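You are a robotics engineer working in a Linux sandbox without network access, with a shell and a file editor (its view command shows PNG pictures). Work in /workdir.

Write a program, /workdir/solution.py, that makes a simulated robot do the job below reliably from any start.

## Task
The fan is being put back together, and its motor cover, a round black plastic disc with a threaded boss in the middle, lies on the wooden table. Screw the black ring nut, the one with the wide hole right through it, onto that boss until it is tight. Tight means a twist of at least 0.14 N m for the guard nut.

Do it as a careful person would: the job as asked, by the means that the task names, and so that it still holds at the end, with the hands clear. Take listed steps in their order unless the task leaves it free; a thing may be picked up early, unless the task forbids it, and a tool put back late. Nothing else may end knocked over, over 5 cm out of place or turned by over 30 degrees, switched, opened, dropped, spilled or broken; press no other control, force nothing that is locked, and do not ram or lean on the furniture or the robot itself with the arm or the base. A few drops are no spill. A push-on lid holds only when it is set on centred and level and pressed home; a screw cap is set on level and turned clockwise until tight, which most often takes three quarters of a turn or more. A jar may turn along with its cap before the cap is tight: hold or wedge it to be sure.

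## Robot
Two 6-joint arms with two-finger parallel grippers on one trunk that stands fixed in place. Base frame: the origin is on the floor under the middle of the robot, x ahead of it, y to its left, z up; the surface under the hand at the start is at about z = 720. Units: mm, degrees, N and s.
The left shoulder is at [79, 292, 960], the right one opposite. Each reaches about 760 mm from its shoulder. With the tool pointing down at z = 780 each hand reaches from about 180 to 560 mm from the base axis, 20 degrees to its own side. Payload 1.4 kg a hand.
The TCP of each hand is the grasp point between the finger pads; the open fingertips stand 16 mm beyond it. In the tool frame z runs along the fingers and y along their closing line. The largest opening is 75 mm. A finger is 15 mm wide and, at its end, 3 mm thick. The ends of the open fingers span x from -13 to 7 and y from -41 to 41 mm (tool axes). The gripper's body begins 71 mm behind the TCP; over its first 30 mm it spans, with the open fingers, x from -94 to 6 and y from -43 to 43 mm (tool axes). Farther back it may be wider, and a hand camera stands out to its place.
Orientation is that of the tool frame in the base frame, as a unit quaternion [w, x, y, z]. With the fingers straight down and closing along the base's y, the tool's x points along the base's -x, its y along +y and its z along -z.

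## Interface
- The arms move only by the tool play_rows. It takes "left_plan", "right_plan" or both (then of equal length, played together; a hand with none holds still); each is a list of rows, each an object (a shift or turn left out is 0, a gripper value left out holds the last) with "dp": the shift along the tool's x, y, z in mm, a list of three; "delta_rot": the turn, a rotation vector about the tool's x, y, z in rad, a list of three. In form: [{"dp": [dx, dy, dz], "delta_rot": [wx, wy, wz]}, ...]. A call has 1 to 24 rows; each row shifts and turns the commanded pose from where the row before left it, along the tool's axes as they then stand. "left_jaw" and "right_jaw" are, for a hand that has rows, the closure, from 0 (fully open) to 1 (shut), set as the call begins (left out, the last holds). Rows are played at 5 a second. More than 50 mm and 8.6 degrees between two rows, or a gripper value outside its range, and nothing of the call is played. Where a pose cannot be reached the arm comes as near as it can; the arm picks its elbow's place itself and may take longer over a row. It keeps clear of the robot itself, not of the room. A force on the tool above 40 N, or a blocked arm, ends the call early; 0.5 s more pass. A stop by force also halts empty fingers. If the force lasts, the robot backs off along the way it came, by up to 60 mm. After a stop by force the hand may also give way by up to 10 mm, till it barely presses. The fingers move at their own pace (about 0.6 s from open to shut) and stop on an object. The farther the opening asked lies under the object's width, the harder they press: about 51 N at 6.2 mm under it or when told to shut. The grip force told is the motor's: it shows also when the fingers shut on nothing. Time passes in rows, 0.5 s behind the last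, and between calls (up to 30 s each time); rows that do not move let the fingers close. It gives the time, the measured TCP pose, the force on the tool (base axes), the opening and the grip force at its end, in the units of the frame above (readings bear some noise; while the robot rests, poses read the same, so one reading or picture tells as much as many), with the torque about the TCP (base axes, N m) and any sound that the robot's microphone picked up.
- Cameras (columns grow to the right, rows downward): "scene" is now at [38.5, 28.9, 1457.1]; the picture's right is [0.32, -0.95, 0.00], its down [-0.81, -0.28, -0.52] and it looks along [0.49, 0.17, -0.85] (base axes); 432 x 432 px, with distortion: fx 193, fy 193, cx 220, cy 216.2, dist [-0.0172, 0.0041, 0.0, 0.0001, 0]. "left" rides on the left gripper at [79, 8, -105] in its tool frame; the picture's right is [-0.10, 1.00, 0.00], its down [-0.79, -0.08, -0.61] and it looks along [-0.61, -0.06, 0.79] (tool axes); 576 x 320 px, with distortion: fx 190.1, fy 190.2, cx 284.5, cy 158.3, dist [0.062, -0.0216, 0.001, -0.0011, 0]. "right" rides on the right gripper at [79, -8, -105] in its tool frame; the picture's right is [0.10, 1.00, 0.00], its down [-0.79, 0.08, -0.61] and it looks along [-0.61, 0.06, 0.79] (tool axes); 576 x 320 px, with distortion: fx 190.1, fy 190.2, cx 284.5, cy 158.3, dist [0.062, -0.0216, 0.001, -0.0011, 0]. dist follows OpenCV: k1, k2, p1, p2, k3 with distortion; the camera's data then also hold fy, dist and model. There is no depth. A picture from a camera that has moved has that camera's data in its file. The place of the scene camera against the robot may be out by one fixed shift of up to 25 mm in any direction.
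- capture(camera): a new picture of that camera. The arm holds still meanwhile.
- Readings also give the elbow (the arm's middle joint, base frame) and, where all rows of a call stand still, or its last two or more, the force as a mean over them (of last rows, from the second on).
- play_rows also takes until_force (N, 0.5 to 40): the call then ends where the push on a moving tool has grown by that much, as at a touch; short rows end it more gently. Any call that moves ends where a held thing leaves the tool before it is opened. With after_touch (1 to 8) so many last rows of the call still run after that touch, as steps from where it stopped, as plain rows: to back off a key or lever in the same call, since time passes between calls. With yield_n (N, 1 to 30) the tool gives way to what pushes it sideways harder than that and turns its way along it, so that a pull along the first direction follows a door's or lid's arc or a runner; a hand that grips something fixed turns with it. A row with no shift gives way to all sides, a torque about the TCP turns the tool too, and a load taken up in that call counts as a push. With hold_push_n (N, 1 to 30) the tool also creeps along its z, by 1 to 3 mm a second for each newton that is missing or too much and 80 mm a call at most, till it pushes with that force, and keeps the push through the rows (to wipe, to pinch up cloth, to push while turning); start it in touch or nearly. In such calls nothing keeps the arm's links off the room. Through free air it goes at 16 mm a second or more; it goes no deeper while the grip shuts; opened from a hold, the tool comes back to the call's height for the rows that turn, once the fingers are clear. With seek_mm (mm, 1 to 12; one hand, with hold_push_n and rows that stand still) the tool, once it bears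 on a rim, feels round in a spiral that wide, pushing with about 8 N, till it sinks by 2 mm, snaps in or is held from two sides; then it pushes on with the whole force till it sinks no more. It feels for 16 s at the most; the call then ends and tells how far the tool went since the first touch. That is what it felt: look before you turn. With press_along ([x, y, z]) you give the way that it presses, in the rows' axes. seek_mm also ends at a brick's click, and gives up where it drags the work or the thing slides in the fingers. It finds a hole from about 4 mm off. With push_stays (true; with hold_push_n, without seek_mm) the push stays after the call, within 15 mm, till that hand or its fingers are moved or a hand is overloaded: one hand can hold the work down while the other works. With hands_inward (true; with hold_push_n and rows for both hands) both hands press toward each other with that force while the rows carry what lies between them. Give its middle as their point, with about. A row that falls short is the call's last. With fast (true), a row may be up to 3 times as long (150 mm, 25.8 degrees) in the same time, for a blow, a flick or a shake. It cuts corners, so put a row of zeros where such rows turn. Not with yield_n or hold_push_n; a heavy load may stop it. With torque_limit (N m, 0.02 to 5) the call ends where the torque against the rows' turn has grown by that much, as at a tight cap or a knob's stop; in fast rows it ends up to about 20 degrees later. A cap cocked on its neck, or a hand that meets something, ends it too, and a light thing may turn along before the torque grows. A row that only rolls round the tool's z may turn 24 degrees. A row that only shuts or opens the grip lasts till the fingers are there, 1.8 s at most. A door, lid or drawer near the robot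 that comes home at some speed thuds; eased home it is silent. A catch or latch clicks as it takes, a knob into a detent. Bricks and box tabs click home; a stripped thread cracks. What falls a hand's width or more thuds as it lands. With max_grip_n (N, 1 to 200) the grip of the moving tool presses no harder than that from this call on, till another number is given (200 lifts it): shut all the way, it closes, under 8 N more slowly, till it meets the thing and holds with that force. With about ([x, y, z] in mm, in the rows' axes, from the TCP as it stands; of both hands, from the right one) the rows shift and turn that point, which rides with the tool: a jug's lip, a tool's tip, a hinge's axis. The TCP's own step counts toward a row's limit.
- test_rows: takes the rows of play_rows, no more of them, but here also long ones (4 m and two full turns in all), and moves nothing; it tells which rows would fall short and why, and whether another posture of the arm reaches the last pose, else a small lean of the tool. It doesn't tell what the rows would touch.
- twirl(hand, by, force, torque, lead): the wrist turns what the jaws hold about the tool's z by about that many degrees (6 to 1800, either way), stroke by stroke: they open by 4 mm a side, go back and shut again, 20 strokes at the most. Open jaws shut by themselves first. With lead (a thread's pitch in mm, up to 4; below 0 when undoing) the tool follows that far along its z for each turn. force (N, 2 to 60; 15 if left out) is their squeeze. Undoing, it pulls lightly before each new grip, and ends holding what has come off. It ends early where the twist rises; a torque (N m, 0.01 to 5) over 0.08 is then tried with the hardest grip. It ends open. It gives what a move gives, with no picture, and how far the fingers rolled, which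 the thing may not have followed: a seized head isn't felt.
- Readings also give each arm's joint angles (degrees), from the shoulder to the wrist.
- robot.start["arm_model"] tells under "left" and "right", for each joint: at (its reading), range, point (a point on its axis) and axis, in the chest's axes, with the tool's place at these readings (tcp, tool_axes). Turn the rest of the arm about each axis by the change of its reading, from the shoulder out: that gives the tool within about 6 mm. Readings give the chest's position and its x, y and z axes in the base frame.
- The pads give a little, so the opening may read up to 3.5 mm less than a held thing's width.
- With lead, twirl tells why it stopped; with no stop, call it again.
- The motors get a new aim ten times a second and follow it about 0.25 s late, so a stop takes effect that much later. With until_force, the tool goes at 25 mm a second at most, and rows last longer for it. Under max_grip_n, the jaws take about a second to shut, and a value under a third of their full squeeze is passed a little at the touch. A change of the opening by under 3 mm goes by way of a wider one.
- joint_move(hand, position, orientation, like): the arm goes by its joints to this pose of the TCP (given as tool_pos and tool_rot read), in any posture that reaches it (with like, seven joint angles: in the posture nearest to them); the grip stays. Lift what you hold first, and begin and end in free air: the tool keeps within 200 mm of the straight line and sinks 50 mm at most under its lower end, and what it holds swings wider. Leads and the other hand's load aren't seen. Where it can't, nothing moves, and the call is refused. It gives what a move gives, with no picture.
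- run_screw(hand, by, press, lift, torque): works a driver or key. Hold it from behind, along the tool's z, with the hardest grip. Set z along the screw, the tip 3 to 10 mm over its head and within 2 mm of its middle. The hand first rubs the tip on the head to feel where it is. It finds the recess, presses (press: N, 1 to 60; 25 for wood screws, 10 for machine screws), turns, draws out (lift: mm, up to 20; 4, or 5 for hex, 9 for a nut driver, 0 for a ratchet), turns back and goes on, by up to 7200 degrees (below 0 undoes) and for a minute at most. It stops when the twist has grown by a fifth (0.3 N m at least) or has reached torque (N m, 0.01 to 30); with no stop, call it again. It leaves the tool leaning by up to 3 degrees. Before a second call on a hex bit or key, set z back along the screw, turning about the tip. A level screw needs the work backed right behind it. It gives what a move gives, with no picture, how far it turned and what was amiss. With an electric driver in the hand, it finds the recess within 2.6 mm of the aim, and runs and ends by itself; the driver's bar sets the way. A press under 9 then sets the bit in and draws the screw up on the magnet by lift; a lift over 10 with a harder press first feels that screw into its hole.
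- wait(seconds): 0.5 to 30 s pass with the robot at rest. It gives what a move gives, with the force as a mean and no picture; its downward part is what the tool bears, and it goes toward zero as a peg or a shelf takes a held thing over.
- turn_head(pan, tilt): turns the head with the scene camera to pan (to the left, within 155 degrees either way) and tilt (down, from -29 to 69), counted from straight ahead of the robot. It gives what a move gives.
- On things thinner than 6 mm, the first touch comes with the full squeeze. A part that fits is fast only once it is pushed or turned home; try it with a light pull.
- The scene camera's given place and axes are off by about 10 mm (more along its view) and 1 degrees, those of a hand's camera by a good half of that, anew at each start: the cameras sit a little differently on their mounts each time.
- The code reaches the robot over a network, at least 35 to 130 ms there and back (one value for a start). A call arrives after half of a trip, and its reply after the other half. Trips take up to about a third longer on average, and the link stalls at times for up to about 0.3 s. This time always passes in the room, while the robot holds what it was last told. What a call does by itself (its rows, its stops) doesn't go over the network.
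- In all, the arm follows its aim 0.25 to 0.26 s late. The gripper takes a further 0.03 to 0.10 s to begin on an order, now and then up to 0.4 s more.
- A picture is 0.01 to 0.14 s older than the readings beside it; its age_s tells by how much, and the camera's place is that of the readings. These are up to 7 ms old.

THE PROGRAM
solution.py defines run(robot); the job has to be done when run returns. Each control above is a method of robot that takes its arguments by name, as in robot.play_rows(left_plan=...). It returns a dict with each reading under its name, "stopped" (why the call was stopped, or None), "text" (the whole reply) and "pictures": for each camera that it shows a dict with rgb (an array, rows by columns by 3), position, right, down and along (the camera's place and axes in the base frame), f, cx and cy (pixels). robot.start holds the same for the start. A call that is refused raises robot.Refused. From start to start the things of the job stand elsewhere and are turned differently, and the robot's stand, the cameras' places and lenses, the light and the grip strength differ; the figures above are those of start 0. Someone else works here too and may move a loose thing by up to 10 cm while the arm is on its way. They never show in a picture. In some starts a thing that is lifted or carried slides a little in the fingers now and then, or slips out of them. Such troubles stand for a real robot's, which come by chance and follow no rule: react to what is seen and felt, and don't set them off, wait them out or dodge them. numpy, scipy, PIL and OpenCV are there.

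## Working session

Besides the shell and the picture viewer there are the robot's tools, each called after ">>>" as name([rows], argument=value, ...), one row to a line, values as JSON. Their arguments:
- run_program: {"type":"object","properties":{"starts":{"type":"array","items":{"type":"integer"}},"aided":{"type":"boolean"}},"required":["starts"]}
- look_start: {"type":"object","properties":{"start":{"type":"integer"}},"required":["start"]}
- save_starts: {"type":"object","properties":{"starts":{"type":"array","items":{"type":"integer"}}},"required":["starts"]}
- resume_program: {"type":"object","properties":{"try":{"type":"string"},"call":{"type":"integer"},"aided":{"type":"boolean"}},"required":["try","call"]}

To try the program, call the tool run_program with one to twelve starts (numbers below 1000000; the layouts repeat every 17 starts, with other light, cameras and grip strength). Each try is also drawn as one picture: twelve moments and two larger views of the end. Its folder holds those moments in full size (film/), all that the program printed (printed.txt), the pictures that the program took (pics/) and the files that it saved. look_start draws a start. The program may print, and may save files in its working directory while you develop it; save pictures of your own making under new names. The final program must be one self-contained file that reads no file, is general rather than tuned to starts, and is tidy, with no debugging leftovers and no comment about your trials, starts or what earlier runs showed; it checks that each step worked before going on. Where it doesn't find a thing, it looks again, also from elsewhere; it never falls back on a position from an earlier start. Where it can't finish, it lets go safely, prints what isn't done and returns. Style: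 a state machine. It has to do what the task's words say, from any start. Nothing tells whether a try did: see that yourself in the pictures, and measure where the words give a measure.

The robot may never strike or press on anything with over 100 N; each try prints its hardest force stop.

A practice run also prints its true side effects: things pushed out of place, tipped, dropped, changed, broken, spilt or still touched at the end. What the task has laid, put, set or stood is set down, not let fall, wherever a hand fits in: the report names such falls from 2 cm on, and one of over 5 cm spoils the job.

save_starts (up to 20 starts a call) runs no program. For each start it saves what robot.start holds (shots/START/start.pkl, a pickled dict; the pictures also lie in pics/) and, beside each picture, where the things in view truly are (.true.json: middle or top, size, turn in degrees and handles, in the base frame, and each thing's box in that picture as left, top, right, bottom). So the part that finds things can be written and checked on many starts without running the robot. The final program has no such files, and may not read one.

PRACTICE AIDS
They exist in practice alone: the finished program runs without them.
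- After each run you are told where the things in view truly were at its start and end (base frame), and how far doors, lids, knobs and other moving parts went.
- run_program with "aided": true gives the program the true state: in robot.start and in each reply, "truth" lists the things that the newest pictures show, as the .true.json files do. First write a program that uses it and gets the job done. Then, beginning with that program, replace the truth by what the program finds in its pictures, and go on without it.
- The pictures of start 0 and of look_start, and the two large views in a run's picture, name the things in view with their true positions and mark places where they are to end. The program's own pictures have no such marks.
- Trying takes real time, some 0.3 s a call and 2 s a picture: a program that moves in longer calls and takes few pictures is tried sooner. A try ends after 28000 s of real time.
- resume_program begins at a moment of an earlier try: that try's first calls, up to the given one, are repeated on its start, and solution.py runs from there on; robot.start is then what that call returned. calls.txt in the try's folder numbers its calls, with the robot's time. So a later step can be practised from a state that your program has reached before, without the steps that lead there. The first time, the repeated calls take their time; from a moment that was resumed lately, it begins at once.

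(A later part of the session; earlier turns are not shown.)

View /tmp/m.png

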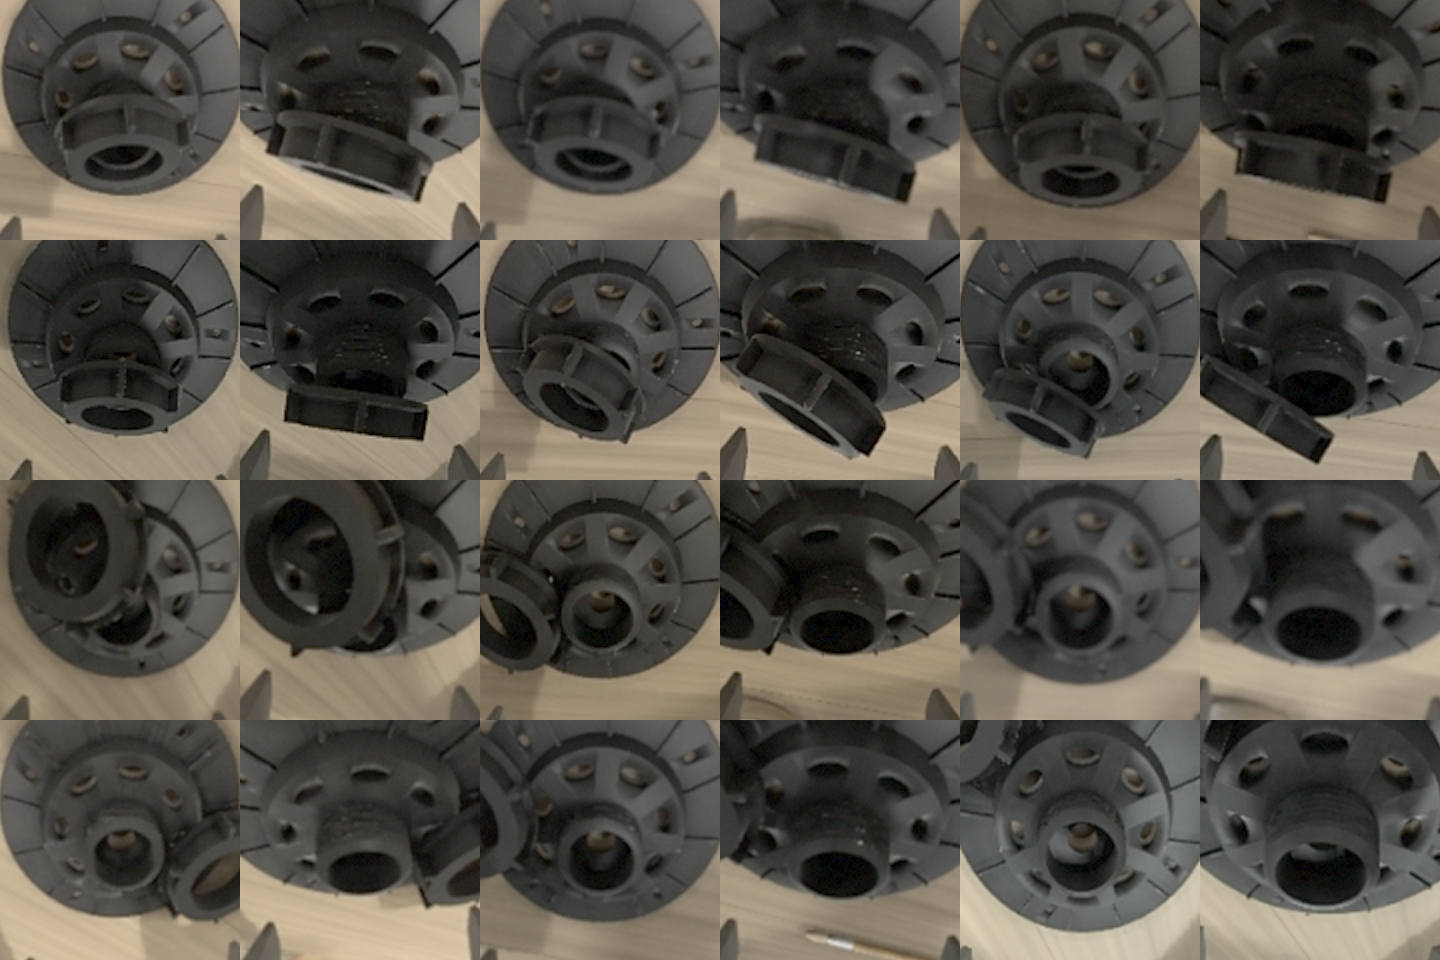

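```bash
cd /workdir && cat dev/mk.sh && wc -l dev/*.py && cat dev/core.py
```

```text
#!/bin/bash
cd /workdir/dev; if [ "$1" = final ]; then cat core.py job.py > ../solution.py; else cat core.py job.py debug.py > ../solution.py; fi; cat core.py job.py > full.py; python3 -c "import ast;ast.parse(open('/workdir/solution.py').read())"
   421 dev/core.py
    13 dev/d1.py
    55 dev/debug.py
    23 dev/drop.py
    36 dev/e1.py
    39 dev/e3.py
    52 dev/exp.py
    29 dev/f1.py
    41 dev/f2.py
    15 dev/f3.py
    51 dev/f4.py
   962 dev/full.py
    23 dev/h1.py
   541 dev/job.py
   489 dev/job_v1.py
   504 dev/job_x.py
    19 dev/k1.py
    37 dev/kin.py
    31 dev/lg.py
    35 dev/lib0.py
    12 dev/mont.py
     3 dev/quick.py
    24 dev/s1.py
     9 dev/s2.py
    17 dev/sm.py
     8 dev/t1.py
    16 dev/t2.py
    35 dev/vis0.py
  3540 total
from copy import copy
from itertools import groupby, product

import cv2
import numpy as np
from scipy import ndimage
from scipy.spatial.transform import Rotation

# The parts, in mm. A solid is a list of rings: inner radius, outer radius, bottom, top.
TABLE_Z = 720.0
NUT_HEIGHT, NUT_HOLE, NUT_BODY, NUT_FLANGE, NUT_RIB = 15.5, 20.0, 28.6, 32.7, 33.5
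COVER_RIM, COVER_SEAT, COVER_HEIGHT = 63.0, 12.0, 32.0
NUT_SOLID = [(NUT_HOLE, NUT_FLANGE, 0, 2.5), (NUT_HOLE, NUT_BODY, 0, NUT_HEIGHT)]
COVER_SOLID = [(0, COVER_RIM, 0, 2), (0, 41, 0, COVER_SEAT), (0, 20, 0, COVER_HEIGHT)]

# A finger's outline as its hand's camera sees it: tool x, y outward from the pad, tool z.
FINGER = np.array([(-28, -0.2, -18), (-14, -0.8, 0), (-5, -0.1, 14), (1, -0.1, 16), (7.2, 0, 15.5),
                   (7.2, 2.5, 15.5), (7.2, 4.3, 6), (7.2, 6.2, -6), (7.2, 10, -18), (7.2, 21.9, -46)])
FINGER_SAMPLES = (8, 8, 3, 2, 4, 4, 5, 6, 12)
GRIP_POINT = np.array([0.0, 0.0, 9.5])

AHEAD, UP = np.array([1.0, 0.0, 0.0]), np.array([0.0, 0.0, 1.0])
CLOCK = np.radians(np.arange(0, 360, 30))
WORK_CENTRE = np.array([480.0, 0.0, TABLE_Z])

# Heights of the nut's underside over the table, in mm.
CARRY_HEIGHT, OVER_BOSS, HOOKED, ON_THREAD, SEATED = 37.0, 42.0, 27.5, 22.0, 15.0
PITCH = 2.5
HOOK_TILT = 8.0  # degrees

# Pressing down while turning makes the table hold the cover against the twist.
TURN_PUSH = 22.0  # N
TIGHT_TWIST = 0.22  # N m over the twist of the free-running nut

REACH = 615.0
LEANS = (14, 20, 25, 30, 35, 40, 7, 0)
MAX_SETBACKS, MAX_STROKES = 10, 40


# ---------------------------------------------------------------- geometry

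def unit(v):
    v = np.asarray(v, float)
    return v / np.maximum(np.linalg.norm(v, axis=-1, keepdims=True), 1e-9)


def rot(vector):
    return Rotation.from_rotvec(vector).as_matrix()


def rotvec(matrix):
    return Rotation.from_matrix(matrix).as_rotvec()


def spin(degrees):
    return rot(UP * np.radians(degrees))


def wrap(degrees, period=360.0):
    return (degrees + period / 2) % period - period / 2


def angle_between(a, b):
    return np.degrees(np.arctan2(np.linalg.norm(np.cross(a, b)), a @ b))


def circle(radius, height, angles):
    return np.stack([radius * np.cos(angles), radius * np.sin(angles), height + 0 * angles], -1)


def cylinder(radius, bottom, top):
    angles = np.radians(np.arange(0, 360, 15))
    return np.vstack([circle(radius, bottom, angles), circle(radius, top, angles)])


class Pose:
    """A rigid frame: origin p and axes R (as columns)."""

    def __init__(self, p=(0, 0, 0), R=np.eye(3)):
        self.p, self.R = np.array(p, float), np.array(R, float)

    def __matmul__(self, other):
        return Pose(self.p + self.R @ other.p, self.R @ other.R)

    def __call__(self, points):
        return np.asarray(points, float) @ self.R.T + self.p

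    def inv(self):
        return Pose(-self.R.T @ self.p, self.R.T)

    def shifted(self, by):
        return Pose(self.p + by, self.R)

    @property
    def axis(self):
        return self.R[:, 2]


def grasp(point, heading, lean):
    """The tool pose with its grip point at point, the fingers leaning out towards heading."""
    R = spin(heading) @ rot([0, -np.radians(lean), 0]) @ np.diag([-1.0, 1.0, -1.0])
    return Pose(np.asarray(point, float) - R @ GRIP_POINT, R)


def heading_of(tool):
    return np.degrees(np.arctan2(-tool.R[0, 1], tool.R[1, 1]))


# ---------------------------------------------------------------- outlines

def blocked(solid, eye, points, ribs=False):
    """Which sight lines from eye through points meet the solid."""
    way = (points - eye) / (points[:, 2:] - eye[2])
    hit = np.zeros(len(points), bool)
    for inner, outer, bottom, top in solid:
        cut = eye + way * (np.linspace(bottom, top, 9)[:, None, None] - eye[2])
        radius = np.hypot(cut[..., 0], cut[..., 1])
        hit |= ((radius >= inner) & (radius <= outer)).any(0)
        if ribs:
            off_rib = np.abs(wrap(np.degrees(np.arctan2(cut[..., 1], cut[..., 0])), 60))
            hit |= ((radius >= outer) & (radius <= NUT_RIB + 1) & (off_rib < 6)).any(0)
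    return hit


def ring_outline(solid, edges, eye, ribs=False, count=72):
    """Points and tangents of those circular edges that stand against the background."""
    angles = np.linspace(0, 2 * np.pi, count, endpoint=False)
    points, tangents = [], []
    for radius, height, side in edges:
        free = ~blocked(solid, eye, circle(radius + 0.1 * side, height, angles), ribs)
        free &= ~blocked(solid, eye, circle(radius + 3 * side, height, angles), ribs)
        points.append(circle(radius, height, angles[free]))
        tangents.append(circle(-side, 0, angles[free] + np.pi / 2))
    return np.vstack(points), np.vstack(tangents)


def cover_outline(eye):
    return ring_outline(COVER_SOLID, [(COVER_RIM, 0, 1), (COVER_RIM, 2, 1)], eye, count=120)


def nut_outline(eye, ribs=False):
    edges = [(NUT_FLANGE, 0, 1), (NUT_FLANGE, 2.5, 1), (NUT_BODY, NUT_HEIGHT, 1),
             (NUT_HOLE, 0, -1), (NUT_HOLE, NUT_HEIGHT, -1)]
    return ring_outline(NUT_SOLID, edges, eye, ribs)


def ribbed_nut_outline(eye):
    return nut_outline(eye, ribs=True)


def finger_outline(width):
    points, tangents = [], []
    for side in (-1, 1):
        corners = (FINGER + [0, width / 2, 0]) * [1, side, 1]
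        for a, b, count in zip(corners[:-1], corners[1:], FINGER_SAMPLES):
            spread = 0.3 if np.linalg.norm(b - a) < 4 else 1.0
            share = 0.5 + spread * ((np.arange(count) + 0.5) / count - 0.5)
            points.append(a + (b - a) * share[:, None])
            tangents.append(np.tile(unit(b - a) * side, (count, 1)))
    return np.vstack(points), np.vstack(tangents)


# ---------------------------------------------------------------- pictures

def lattice(*spans):
    """All points of a box grid; each span is (half extent, step)."""
    axes = [np.arange(-(half // step), half // step + 1) * step for half, step in spans]
    return np.stack(np.meshgrid(*axes, indexing="ij"), -1).reshape(-1, len(spans)).astype(float)


class View:
    """One picture with its camera, in which dark outlines are searched and fitted."""

    def __init__(self, picture, mount=Pose()):
        axes = np.array([picture["right"], picture["down"], picture["along"]], float).T
        self.camera = Pose(picture["position"], rot(rotvec(axes))) @ mount
        self.focal = np.array([picture["f"], picture.get("fy", picture["f"])], float)
        self.centre = np.array([picture["cx"], picture["cy"]], float)
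        self.lens = np.array(picture.get("dist", np.zeros(5)), float)
        self.rgb = np.asarray(picture["rgb"])
        # Bright and brown is high, dark and grey is low, so that shadowed wood stays apart from black.
        self.tone = self.rgb.astype(np.float32) @ np.array([0.8, 0.2, -0.5], np.float32)
        self.log_tone = np.log(np.maximum(cv2.GaussianBlur(self.tone, (0, 0), 0.7), 0) + 8)
        self.usable = np.zeros(self.tone.shape, np.uint8)
        self.usable[3:-3, 3:-3] = 1

    def copy(self):
        twin = copy(self)
        twin.usable = self.usable.copy()
        return twin

    def project(self, points):
        local = self.camera.inv()(points)
        depth = np.maximum(local[..., 2], 1.0)
        x, y = local[..., 0] / depth, local[..., 1] / depth
        r2 = np.minimum(x * x + y * y, 3.6)
        k1, k2, p1, p2, k3 = self.lens
        gain = 1 + r2 * (k1 + r2 * (k2 + r2 * k3)) + 2 * np.clip(p1 * y + p2 * x, -0.1, 0.1)
        return np.stack([x * gain + p2 * r2, y * gain + p1 * r2], -1) * self.focal + self.centre

    @staticmethod
    def sample(image, pixels, order=1):
        return ndimage.map_coordinates(image, [pixels[..., 1], pixels[..., 0]], order=order, mode="nearest")

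    def sees(self, pixels):
        return self.sample(self.usable, pixels, 0) > 0

    def hide(self, points, margin=3):
        """Leave the convex hull of these points out of every search."""
        hull = cv2.convexHull(np.clip(self.project(points), -3000, 3000).round().astype(np.int32))
        cv2.fillPoly(self.usable, [hull], 0)
        cv2.polylines(self.usable, [hull], True, 0, 2 * margin)

    def hide_fingers(self, tool, width):
        root = np.array([(-60, 0, -45), (7, 27, -57), (7, 0, -70)])
        for side in (-1, 1):
            for part in (FINGER[1:-1], np.vstack([FINGER[[0, 1, -2, -1]], root])):
                self.hide(tool((part + [0, width / 2, 0]) * [1, side, 1]))
        self.hide(tool([(7, y, z) for y in (-62, 0, 62) for z in (-51, -110)]))

    def brownness(self, points):
        """How much like bare wood the picture is at each of these points that it shows."""
        pixels = self.project(points)
        smooth = cv2.GaussianBlur(self.rgb.astype(np.float32), (0, 0), 1.5)
        red, green, blue = (self.sample(smooth[..., i], pixels[self.sees(pixels)]) for i in range(3))
        return (red - blue) / (red + green + blue + 30)

    def spot(self, body, surround, hole=None):
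        """Where on the table something dark of this shape lies on lighter ground; None if nowhere."""
        places = lattice((330, 3), (450, 3), (0, 1)) + WORK_CENTRE
        places = places[self.sees(self.project(places))]

        def tones(points):
            return np.sort(self.sample(self.log_tone, self.project(places[:, None] + points)), 1)

        dark = tones(body)
        contrast = tones(surround)[:, 2] - dark[:, -len(body) // 6]
        if hole is not None:
            contrast = np.minimum(contrast, 2 * (tones(hole)[:, 0] - dark.mean(1)))
        for best in np.argsort(-contrast)[:60]:
            ground = self.brownness(places[best] + surround)
            if contrast[best] > 0.3 and (ground > 0.06).sum() >= 0.6 * len(surround):
                return Pose(places[best])
        return None

    def spot_nut(self):
        return self.spot(circle(25, 10, CLOCK), circle(46, 6, CLOCK), [UP * 8])

    def spot_cover(self):
        return self.spot(np.vstack([circle(52, 1, CLOCK), circle(28, 12, CLOCK[::2])]), circle(74, 1, CLOCK))

    def edge_normals(self, points, tangents):
        pixels = self.project(points)
        along = unit(self.project(points + 0.3 * tangents) - pixels)
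        return pixels, np.stack([along[:, 1], -along[:, 0]], -1)

    def search(self, outline, pose, shifts, gap=2.0, contrast=0.5):
        """The shift of pose at which the outline best parts dark from light."""
        points, tangents = outline(pose.inv()(self.camera.p))
        points, tangents = pose(points[::2]), tangents[::2] @ pose.R.T
        normals = self.edge_normals(points, tangents)[1] * gap
        pixels = self.project(points + shifts[:, None])
        step = self.sample(self.log_tone, pixels + normals) - self.sample(self.log_tone, pixels - normals)
        score = np.where(self.sees(pixels), np.tanh(np.maximum(step, 0) / contrast), 0.3).sum(1)
        return pose.shifted(shifts[score.argmax()])

    def find_edges(self, pixels, normals, reach):
        """The offset of the best dark-to-light step along each normal, and whether it is distinct."""
        offsets = np.arange(-reach - 2.5, reach + 2.55, 0.1)
        profile = self.sample(self.tone, pixels[:, None] + normals[:, None] * offsets[:, None])
        slope = ndimage.gaussian_filter1d(profile, 7, order=1, axis=1)
        best = slope[:, 25:-25].argmax(1) + 25
        rows = np.arange(len(pixels))
        ratio = (profile[rows, best + 20] + 8) / (np.maximum(profile[rows, best - 20], 0) + 8)
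        return offsets[best], (ratio > 1.15) & (np.abs(offsets[best]) < reach - 0.05)

    def fit(self, outline, pose, slack_mm=10.0, slack_deg=(4.0, 4.0, 0.01), reaches=(4, 3, 2, 2)):
        """Pull the outline on to the picture's edges.

        Returns the pose, the share of the visible outline that met an edge, and the share visible.
        """
        stiffness = 1 / np.r_[[slack_mm] * 3, np.radians(slack_deg)] ** 2
        nudges = np.diag([0.05] * 3 + [0.0005] * 3)
        change, support, visible = np.zeros(6), 0.0, 0.0

        def moved(by):
            return pose @ Pose(by[:3], rot(by[3:]))

        for reach in reaches:
            now = moved(change)
            points, tangents = outline(now.inv()(self.camera.p))
            pixels, normals = self.edge_normals(now(points), tangents @ now.R.T)
            seen = self.sees(pixels)
            if seen.sum() < 12:
                return pose, 0.0, 0.0
            offsets, distinct = self.find_edges(pixels, normals, reach)
            edges = pixels + normals * offsets[:, None]

            def misfit(by):
                return ((self.project(moved(by)(points)) - edges) * normals).sum(1)

            for scale in (reach / 2, reach / 4, reach / 6):
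                miss = misfit(change)
                slopes = np.stack([(misfit(change + n) - miss) / n.sum() for n in nudges], 1)
                weighted = slopes.T * (seen & distinct) / (scale ** 2 + miss ** 2) * scale ** 2 / 0.5 ** 2
                change -= np.linalg.solve(weighted @ slopes + np.diag(stiffness),
                                          weighted @ miss + stiffness * change)
            support = (distinct & (np.abs(misfit(change)) < 0.8))[seen].mean()
            visible = seen.mean()
        return moved(change), support, visible

    def turn_to_ribs(self, nut):
        """The nut's pose turned about its axis so that its x points at a rib."""
        eye = nut.inv()(self.camera.p)
        angles = np.radians(np.arange(360.0))
        total, count = np.zeros(60), np.zeros(60)
        for radius, height in ((31, 14.5), (32.5, 14.5), (32, 11)):
            points = circle(radius, height, angles)
            pixels = self.project(nut(points))
            use = self.sees(pixels) & ~blocked(NUT_SOLID, eye, points)
            if use.any():
                tone = self.sample(self.log_tone, pixels)
                total += (use * (tone - tone[use].mean())).reshape(6, 60).sum(0)
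                count += use.reshape(6, 60).sum(0)
        tone = ndimage.gaussian_filter1d(total / (count + 1), 1.5, mode="wrap")
        return nut @ Pose(R=spin(wrap(tone.argmin(), 60)))

    def rough_shifts(self, pose, span):
        """Trial shifts across and along the line of sight to pose."""
        sight = unit(pose.p - self.camera.p)
        across = unit(np.cross(sight, self.camera.R[:, 1]))
        step = max(1.5, 2 * np.linalg.norm(pose.p - self.camera.p) / self.focal[0])
        grid = lattice((span, step), (span, step), (min(span, 20), 4 * step))
        return grid @ np.array([across, np.cross(sight, across), sight])

    def measure_nut(self, guess, span, slack_deg=4.0):
        slack = (slack_deg, slack_deg, 0.01)
        nut = self.search(nut_outline, guess, self.rough_shifts(guess, span))
        nut = self.turn_to_ribs(self.fit(nut_outline, nut, slack_deg=slack)[0])
        return self.fit(ribbed_nut_outline, nut, slack_deg=slack, reaches=(2, 2))

    def measure_cover(self, guess, span):
        return self.fit(cover_outline, self.search(cover_outline, guess, self.rough_shifts(guess, span)))

    def measure_nut_height(self, cover):
        """How high the nut sits on the boss, from its top edge against the table; None if that is not seen."""
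        self.hide(cover(cylinder(COVER_RIM, 0, 2)), 2)
        heights, contrasts = np.arange(10, 36, 0.25), []
        for height in heights:
            nut = cover @ Pose(UP * height)
            points, tangents = ring_outline(NUT_SOLID, [(NUT_BODY, NUT_HEIGHT, 1)], nut.inv()(self.camera.p))
            pixels, normals = self.edge_normals(nut(points), tangents @ nut.R.T)
            step = self.sample(self.log_tone, pixels + normals) - self.sample(self.log_tone, pixels - normals)
            contrasts.append(np.maximum(step, 0) @ self.sees(pixels))
        return heights[np.argmax(contrasts)] if max(contrasts) > 6 else None

    def measure_mount(self, tool, width):
        """How the camera really sits against its given place, from where it sees the fingers."""
        fingers = finger_outline(width)
        shifts = lattice((14, 1.4), (14, 1.4), (27, 3)) @ self.camera.R.T
        seen = self.search(lambda eye: fingers, tool, shifts, contrast=0.3)
        seen, support, _ = self.fit(lambda eye: fingers, seen, slack_deg=(0.4, 0.4, 0.4))
        return self.camera.inv() @ tool @ seen.inv() @ self.camera, support


# ---------------------------------------------------------------- arms

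class Chain:
    """An arm's kinematics, from the model that the robot gives."""

    def __init__(self, start, side):
        model = start["arm_model"][side]
        chest = Pose(start["chest position"], np.array(start["chest axes"], float).T)
        self.used = [i for i, (low, high) in enumerate(model["range"]) if high > low]
        self.count = len(model["range"])
        self.home = np.radians(model["at"])[self.used]
        self.limits = np.radians(model["range"])[self.used]
        self.limits[2, 0] = np.radians(28)  # Keeps the elbow short of stretched.
        self.points = chest(np.array(model["point"])[self.used])
        self.axes = unit(np.array(model["axis"])[self.used] @ chest.R.T)
        self.tool = chest @ Pose(model["tcp"], rot(rotvec(np.array(model["tool_axes"], float).T)))

    def forward(self, angles):
        link, points, axes = Pose(), [], []
        for point, axis, turn in zip(self.points, self.axes, rot(self.axes * (angles - self.home)[:, None])):
            points.append(link(point))
            axes.append(link.R @ axis)
            link = link @ Pose(point - turn @ point, turn)
        tool = link @ self.tool
        return tool, np.vstack([np.cross(axes, tool.p - np.array(points)).T, np.array(axes).T])

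    def solve(self, target):
        angles, weights = self.home.copy(), np.array([1, 1, 1, 200, 200, 200.0])
        for _ in range(30):
            tool, jacobian = self.forward(angles)
            miss = np.r_[target.p - tool.p, rotvec(target.R @ tool.R.T)] * weights
            if np.linalg.norm(miss) < 0.05:
                return angles
            jacobian *= weights[:, None]
            step = np.linalg.solve(jacobian.T @ jacobian + 25 * np.eye(len(angles)), jacobian.T @ miss)
            angles += step * min(1, 0.5 / np.abs(step).max())
            angles[2] = max(angles[2], 0.7 * self.limits[2, 0])
        return None

    def all_joints(self, angles):
        readings = np.zeros(self.count)
        readings[self.used] = np.degrees(angles)
        return readings.tolist()

    def margin(self, target):
        """Degrees left to the nearest joint limit at this pose; negative if it is out of reach."""
        angles = self.solve(target)
        if angles is None:
            return -90.0
        return np.degrees(min((angles - self.limits[:, 0]).min(), (self.limits[:, 1] - angles).min()))

    def bearing(self, point):
        return np.degrees(np.arctan2(*(point[:2] - self.points[0, :2])[::-1]))

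    def distance(self, point):
        return np.linalg.norm(point[:2] - self.points[0, :2])
```

```bash
cd /workdir && sed -n 1,420p dev/job.py
```

```text
class Setback(Exception):
    """A step did not end as it should have."""


class Arm:
    """One soft arm with its camera. Its aim runs ahead of the wanted pose by what sag, friction and load take."""

    STIFFNESS = np.array([80.0, 80.0, 80.0, 20.0, 10.0, 10.0])  # N m a radian
    FRICTION = np.radians([0.2, 0.65, 0.35, 0.3, 0.3, 0.25])

    def __init__(self, robot, side):
        self.robot, self.side = robot, side
        self.chain = Chain(robot.start, side)
        self.read(robot.start)
        self.camera_to_tool = View(robot.start["pictures"][side]).camera.inv() @ self.tool
        self.mount, self.mount_support = Pose(), 0.0
        self.aim = self.wanted = self.tool
        self.sag, self.lead, self.push = np.zeros(6), np.zeros(6), np.zeros(3)

    def read(self, reply):
        w, x, y, z = reply[f"{self.side}_tool_rot"]
        self.tool = Pose(reply[f"{self.side}_tool_pos"], Rotation.from_quat([x, y, z, w]).as_matrix())
        self.width = reply[f"{self.side}_width"]
        self.force = np.array(reply[f"{self.side}_force"])
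        self.torque = np.array(reply[f"{self.side}_torque"])

    @property
    def holds_nut(self):
        return 2 * NUT_BODY - 5 < self.width < 2 * NUT_RIB + 3

    def look(self):
        picture = self.robot.capture(camera=self.side)["pictures"][self.side]
        plain = View(picture)
        self.tool = plain.camera @ self.camera_to_tool
        if self.mount_support < 0.93 and not self.holds_nut:
            mount, support = plain.measure_mount(self.tool, self.width)
            if support > max(self.mount_support, 0.5):
                self.mount, self.mount_support = mount, support
        view = View(picture, self.mount)
        view.hide_fingers(self.tool, self.width)
        return view

    def angles_at(self, pose):
        angles = self.chain.solve(pose)
        if angles is None:
            raise Setback(f"a pose is out of the {self.side} arm's reach")
        return angles

    def aim_for(self, angles, push):
        tool, jacobian = self.chain.forward(angles)
        load = jacobian.T @ np.r_[push, np.cross(tool.R @ GRIP_POINT, push)] / 1000
        return self.chain.forward(angles + self.sag + self.lead + load / self.STIFFNESS)[0]

    def heading(self, pose):
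        bearing = self.chain.bearing(pose.p)
        return bearing + wrap(heading_of(pose) - bearing)

    def path(self, start, end, step, turn_step):
        """Poses on a straight way, the hand turning the way round that the wrist allows."""
        shift, swing = end.p - start.p, self.heading(end) - self.heading(start)
        tilt = rotvec((spin(swing) @ start.R).T @ end.R)
        turn = abs(swing) + np.degrees(np.linalg.norm(tilt))
        count = int(max(np.linalg.norm(shift) / step, turn / turn_step)) + 1
        return [Pose(start.p + share * shift, spin(share * swing) @ start.R @ rot(share * tilt))
                for share in np.arange(1, count + 1) / count]

    def plan(self, aims):
        steps = [before.inv() @ after for before, after in zip([self.aim] + aims, aims)]
        return {f"{self.side}_plan": [{"dp": s.p.tolist(), "delta_rot": rotvec(s.R).tolist()} for s in steps]}

    def take(self, reply, aim):
        """Read a move's reply, and raise if the move did not get to its aim."""
        self.read(reply)
        self.aim = aim
        trouble = reply["stopped"] or next((key for key in reply if "out of reach" in key), None)
        if trouble:
            self.break_off(trouble)

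    def break_off(self, reason):
        """Take the measured pose and force as the new point of departure, and raise."""
        self.wanted, self.sag, self.lead = self.tool, np.zeros(6), np.zeros(6)
        self.push = -UP * (self.force[2] if self.force[2] > 8 else 0)
        self.aim = self.aim_for(self.angles_at(self.tool), self.push)
        raise Setback(reason)

    def follow(self, path, push=None, **options):
        """Play a path of wanted poses, while the push changes evenly to the one given."""
        angles = [self.angles_at(pose) for pose in [self.wanted] + path]
        pushes = np.linspace(self.push, self.push if push is None else push, len(angles))
        aims = [self.aim]
        for before, now, force in zip(angles, angles[1:], pushes[1:]):
            self.lead = np.clip(self.lead + 4 * (now - before), -self.FRICTION, self.FRICTION)
            aims += self.path(aims[-1], self.aim_for(now, force), 48, 8.4)
        aims = aims[1:] + aims[-1:]
        self.wanted, self.push = path[-1], pushes[-1]
        for first in range(0, len(aims), 24):
            part = aims[first:first + 24]
            self.take(self.robot.play_rows(**self.plan(part), **options), part[-1])

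    def learn_sag(self):
        miss = self.angles_at(self.wanted) - self.angles_at(self.tool)
        self.sag = np.clip(self.sag + 0.8 * miss, -0.06, 0.06)

    def move(self, target, step=25.0):
        self.follow(self.path(self.wanted, target, step, 7), np.zeros(3))
        if np.linalg.norm(self.tool.p - target.p) > 20:
            self.break_off(f"the {self.side} hand is held back")
        self.learn_sag()

    def glide(self, target, push):
        """Move slowly in touch with something, where a miss tells nothing about the sag."""
        self.follow(self.path(self.wanted, target, 1.5, 3), push)

    def travel(self, target):
        """Go by the joints from one pose in free air to another."""
        x, y, z, w = Rotation.from_matrix(target.R).as_quat().tolist()
        like = self.chain.all_joints(self.angles_at(target))
        self.take(self.robot.joint_move(hand=self.side, position=target.p.tolist(), orientation=[w, x, y, z],
                                        like=like), target)
        self.wanted, self.sag, self.lead = target, np.zeros(6), np.zeros(6)
        self.read(self.robot.wait(seconds=1.5))

    def press(self, push):
        self.follow([self.tool] * 4, push)

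    def shut(self):
        self.follow([self.wanted] * 5, **{f"{self.side}_jaw": 1.0})

    def let_go(self):
        if self.push.any():
            self.press(np.zeros(3))
        if self.width < 72:
            self.follow([self.wanted] * 4, **{f"{self.side}_jaw": 0.0})

    def park(self):
        """Let go, rise and go to where the arm hides little from the scene camera."""
        self.let_go()
        rise = TABLE_Z + 110 - self.tool.p[2]
        if rise > 15:
            self.move(self.tool.shifted(UP * min(rise, 40)), 12)
            self.move(self.lookout(self.wanted.p * (1, 1, 0) + UP * TABLE_Z, heading_of(self.wanted)))
        rest = grasp(np.r_[self.chain.points[0, :2], TABLE_Z] + (240, 0, 230), 0, 0)
        if np.linalg.norm(self.wanted.p - rest.p) > 1:
            self.travel(rest)

    def reaches(self, poses, pressing=()):
        """Whether the arm can take all these poses, and press down at those named."""
        if min(self.chain.margin(pose) for pose in poses) < 3:
            return False
        aims = [self.aim_for(self.angles_at(pose), -UP * TURN_PUSH) for pose in pressing] + poses
        return "fall short" not in self.robot.test_rows(**self.plan(aims))["text"]

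    def can_turn_at(self, *poses):
        return self.reaches([*poses, poses[-1].shifted(UP * 40)], poses)

    def free_headings(self, cover, lean):
        """The longest unbroken run of headings at which the hand can work on the boss."""
        runs = [[]]
        for heading in self.chain.bearing(cover.p) + np.arange(-110, 111, 10):
            pose = cover @ grasp(UP * (ON_THREAD + 5), heading, lean)
            if self.can_turn_at(pose.shifted(-5 * AHEAD)) and self.chain.margin(pose.shifted(5 * AHEAD)) > 3:
                runs[-1].append(heading)
            else:
                runs.append([])
        return max(runs, key=len)

    def lookout(self, place, heading=None):
        """A pose in free air from which the hand's camera sees this place on the table."""
        bearing = self.chain.bearing(place)
        headings = bearing + np.array([0, 30, -30, 60, -60, 90, -90]) if heading is None else [heading]
        for short in (0, 40, 80, 120):
            point = place + spin(bearing) @ (-short, 0, 105)
            for lean in LEANS:
                for pose in (grasp(point, each, lean) for each in headings):
                    if self.reaches([pose, pose.shifted(-10 * AHEAD)]):
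                        return pose
        raise Setback(f"the {self.side} hand cannot get over the place")


# ---------------------------------------------------------------- the job

class Job:
    """A state machine: each state does one step, checks it, and returns the next state."""

    def __init__(self, robot):
        self.robot = robot
        self.arms = [Arm(robot, "right"), Arm(robot, "left")]
        self.cover = self.nut = None  # Where the working arm last saw them on the table.
        self.held = None  # The nut's pose in the tool frame while it is carried.
        self.wood = None  # The brownness of the table in the working arm's camera.
        self.height = None  # The nut's height once it is on the boss.
        self.flats = None  # A heading at which the pads come between the nut's ribs.
        self.swing = None  # The lean and the headings for the strokes.
        self.twists = [0.08] * 4
        self.strokes = self.room_made = self.setbacks = 0

    def run(self):
        state = self.survey
        while state:
            try:
                state = state()
            except (Setback, self.robot.Refused) as trouble:
                print(f"Setback in {state.__name__}: {trouble}")
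                self.setbacks += 1
                state = self.recover if self.setbacks < MAX_SETBACKS else self.give_up

    # Seeing

    def see_nut(self, view, guess, span):
        nut, support, visible = view.measure_nut(guess, span)
        if support < 0.65 or visible < 0.3:
            raise Setback("the nut is not where it was expected")
        return nut

    def see_cover(self, span):
        """Measure the cover afresh, past whatever hides it, and return the view."""
        view = self.arm.look()
        past = view.copy()
        if self.held is not None:
            past.hide((self.arm.tool @ self.held)(cylinder(NUT_RIB + 1, 0, NUT_HEIGHT)))
        elif self.height is not None and span < 20:
            past.hide(self.cover(cylinder(NUT_RIB + 1, self.height, self.height + NUT_HEIGHT)))
        cover, support, visible = past.measure_cover(self.cover, span)
        if support < 0.7 or visible < 0.3:
            raise Setback("the cover is not where it was expected")
        self.cover = cover
        return view

    def views_of_table(self):
        """Views of the work place: from the head first, then from either hand."""
        for pan, tilt in ((0, 60), (-25, 52), (25, 52)):
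            self.robot.turn_head(pan=pan, tilt=tilt)
            yield View(self.robot.capture(camera="scene")["pictures"]["scene"])
        for arm in self.arms:
            arm.travel(grasp(WORK_CENTRE + (-60, 0.3 * arm.chain.points[0, 1], 200), 0, 7))
            view = arm.look()
            arm.park()
            yield view

    # States

    def survey(self):
        for arm in sorted(self.arms, key=lambda arm: arm.tool.p[2]):
            arm.park()
        self.cover = self.nut = self.held = self.swing = None
        for view in self.views_of_table():
            self.cover = self.cover or view.spot_cover()
            if self.cover and self.height is not None:
                return self.choose_turning_arm
            self.nut = self.nut or view.spot_nut()
            if self.cover and self.nut:
                return self.inspect_parts
        raise Setback(f"the {'nut' if self.cover else 'cover'} is nowhere to be seen")

    def inspect_parts(self):
        """Choose the arm that fetches the nut, and let it look at both parts from close by."""
        def effort(arm):
            to_nut, to_cover = arm.chain.distance(self.nut.p), arm.chain.distance(self.cover.p)
            return max(to_nut, to_cover) + 0.3 * to_cover if max(to_nut, to_cover) < REACH else 1000 + to_nut

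        self.arm = arm = min(self.arms, key=effort)
        if arm.chain.distance(self.cover.p) < REACH + 40:
            arm.travel(arm.lookout(self.cover.p))
            self.see_cover(45)
        arm.travel(arm.lookout(self.nut.p))
        view = arm.look()
        self.nut = self.see_nut(view, self.nut, 45)
        self.wood = np.median(view.brownness(self.nut(cylinder(55, 0, 0))))
        return self.pick

    def choose_grip(self):
        """Heading and lean for gripping the nut between its ribs, such that it can be taken as far as needed."""
        arm, nut = self.arm, self.nut
        bearing = arm.chain.bearing(nut.p)
        beyond = nut.shifted(spin(bearing) @ (6 * AHEAD))
        headings = sorted(range(-180, 181, 60), key=lambda heading: abs(heading + heading_of(nut) - bearing))[:3]
        grips = [(heading, lean) for lean, heading in product(LEANS, headings)
                 if arm.reaches([beyond @ grasp(UP * height, heading, lean) for height in (5, 58)])]
        if not grips:
            raise Setback("the nut is out of reach")
        for lean, alike in groupby(grips, key=lambda grip: grip[1]):
            if len(arm.free_headings(self.cover, lean)) >= 5:
                return next(alike)
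        for place, (heading, lean) in product(self.relay_places(), grips):
            if arm.chain.margin(grasp(place.p + (8, 0, 50), arm.chain.bearing(place.p), lean)) > 3:
                return heading, lean
        return grips[0]

    def pick(self):
        arm = self.arm
        heading, lean = self.choose_grip()
        for height, step, span in ((58, 15, 25), (34, 10, 10), (21, 6, 6), (9, 5, 6)):
            arm.move(self.nut @ grasp(UP * height, heading, lean), step)
            self.nut = self.see_nut(arm.look(), self.nut, span)
        arm.shut()
        if not arm.holds_nut:
            raise Setback("the fingers missed the nut")
        self.held = arm.tool.inv() @ self.nut
        arm.move(arm.wanted.shifted(UP * (CARRY_HEIGHT - 10)), 10)
        view = arm.look()
        self.held = arm.tool.inv() @ self.see_nut(view, arm.tool @ self.held, 9)
        return self.carry

    def nut_has_slid(self, view):
        """Check the held nut's outline against the table, and measure it afresh if it is off."""
        if not self.arm.holds_nut:
            raise Setback("the nut slipped out of the fingers")
        for _, radius, bottom, top in COVER_SOLID:
            view.hide(self.cover(cylinder(radius, bottom, top)), 2)
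        expected = self.arm.tool @ self.held
        _, support, visible = view.fit(ribbed_nut_outline, expected, 0.01, (0.01, 0.01, 0.01), (2,))
        if support > 0.7 or visible < 0.2:
            return False
        self.held = self.arm.tool.inv() @ self.see_nut(view, expected, 12)
        return True

    def hold_over(self, place, point, heading):
        """The tool pose that holds the nut level at this point of place."""
        hand = self.held.inv()
        return place @ Pose(point, spin(heading - heading_of(hand))) @ hand

    def carry(self):
        """Bring the nut to the cover's side, check how it sits in the fingers, and lift it over the boss."""
        arm = self.arm
        headings = arm.free_headings(self.cover, angle_between(self.held.axis, -UP))
        if len(headings) < 4:
            return self.hand_on
        heading = np.mean(headings)
        beside = 90 * unit(self.cover.inv()(self.nut.p) * (1, 1, 0))
        arm.move(self.hold_over(self.cover, beside + UP * CARRY_HEIGHT, heading))
        self.nut_has_slid(self.see_cover(25))
        for share in (0.7, 0):
            arm.move(self.hold_over(self.cover, share * beside + UP * OVER_BOSS, heading), 15)
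            if self.nut_has_slid(self.see_cover(12)):
                return self.carry
        return self.hook_on

    def nut_on_cover(self):
        """The held nut's place in the cover's frame."""
        return (self.cover.inv() @ self.arm.tool @ self.held).p

    def hook_on(self):
        """Tip the nut, lower its low side past the boss, and draw it home with a turning rub."""
        arm = self.arm
        heading = heading_of(self.cover.inv() @ arm.tool)

        def tipped(side, height, offset, turn):
            low = spin(heading + side) @ AHEAD
            place = Pose(UP * height + low * offset, rot(np.cross(UP, low) * np.radians(HOOK_TILT)))
            return self.hold_over(self.cover @ place, np.zeros(3), heading + turn)

        sides = [side for side in (0, 90, 180, 270)
                 if arm.reaches([tipped(side, height, 0, turn) for height, turn in product((40, 24), (-10, 10))])]
        if not sides:
            raise Setback("the hand has no room to tip the nut")
        side = sides[self.setbacks % len(sides)]
        for height in (40, 37):
            arm.move(tipped(side, height, 3, -10), 3)
            self.see_cover(12)
        arm.glide(tipped(side, 31, 3, -10), -self.cover.axis)
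        self.see_cover(20)
        rubs = [(4, 10), (7, -10), (10, 10), (13, -10)]
        while self.nut_on_cover()[2] > HOOKED:
            if not rubs:
                raise Setback("the nut does not go over the boss")
            draw, turn = rubs.pop(0)
            arm.glide(tipped(side, 29, -draw, turn), -2 * self.cover.axis)
            self.see_cover(20)
        return self.set_level

    def set_level(self):
        """Level the nut and lower it on to the start of the thread."""
        arm = self.arm
        heading = heading_of(self.cover.inv() @ arm.tool)
        for turn, push in ((0, 5), (-8, 8), (0, 10)):
            arm.glide(self.hold_over(self.cover, UP * ON_THREAD, heading + turn), -push * self.cover.axis)
            self.see_cover(20)
            if self.nut_on_cover()[2] < ON_THREAD + 2.5:
                self.held, self.height = None, ON_THREAD
                return self.turn
        raise Setback("the nut does not sink to the thread")

    def turn(self):
        """One stroke: press the nut down and turn it clockwise till the wrist runs out or the twist rises."""
        arm, cover = self.arm, self.cover
        self.strokes += 1
        hand, push = cover.inv() @ arm.tool, -TURN_PUSH * cover.axis
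        turned, tight = 0, False
        if arm.can_turn_at(arm.tool):
            arm.press(push)
        while not tight:
            rise = max(self.twists[-2:]) - np.median(self.twists)
            step = np.interp(rise, (0.05, 0.1, 0.2, 0.3), (15, 5, 2, 0.5))
            if self.height < SEATED + 1:
                step = min(step, 2 + turned)
            angles = turned + step * np.array([1, 2, 3]) / 3
            path = [cover @ Pose(-UP * PITCH * angle / 360, spin(-angle)) @ hand for angle in angles]
            while path and not arm.can_turn_at(*path):
                path.pop()
            if not path:
                break
            arm.follow(path, push)
            turned = angles[len(path) - 1]
            self.twists.append(arm.torque @ cover.axis)
            tight = min(self.twists[-2:]) - np.median(self.twists) > TIGHT_TWIST
        arm.press(np.zeros(3))
        self.flats = heading_of(arm.tool)
        seen = self.see_cover(15).measure_nut_height(self.cover)
        self.height = seen or max(self.height - PITCH * turned / 360, SEATED)
        if tight and self.height > SEATED + 1.5:
            raise Setback("the nut binds before it is down")
        if tight:
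            return self.finish
        planned = self.swing and np.linalg.norm(self.cover.p - self.swing[2]) < 8
        return self.regrip if planned else self.choose_turning_arm

    def lift_off(self):
```

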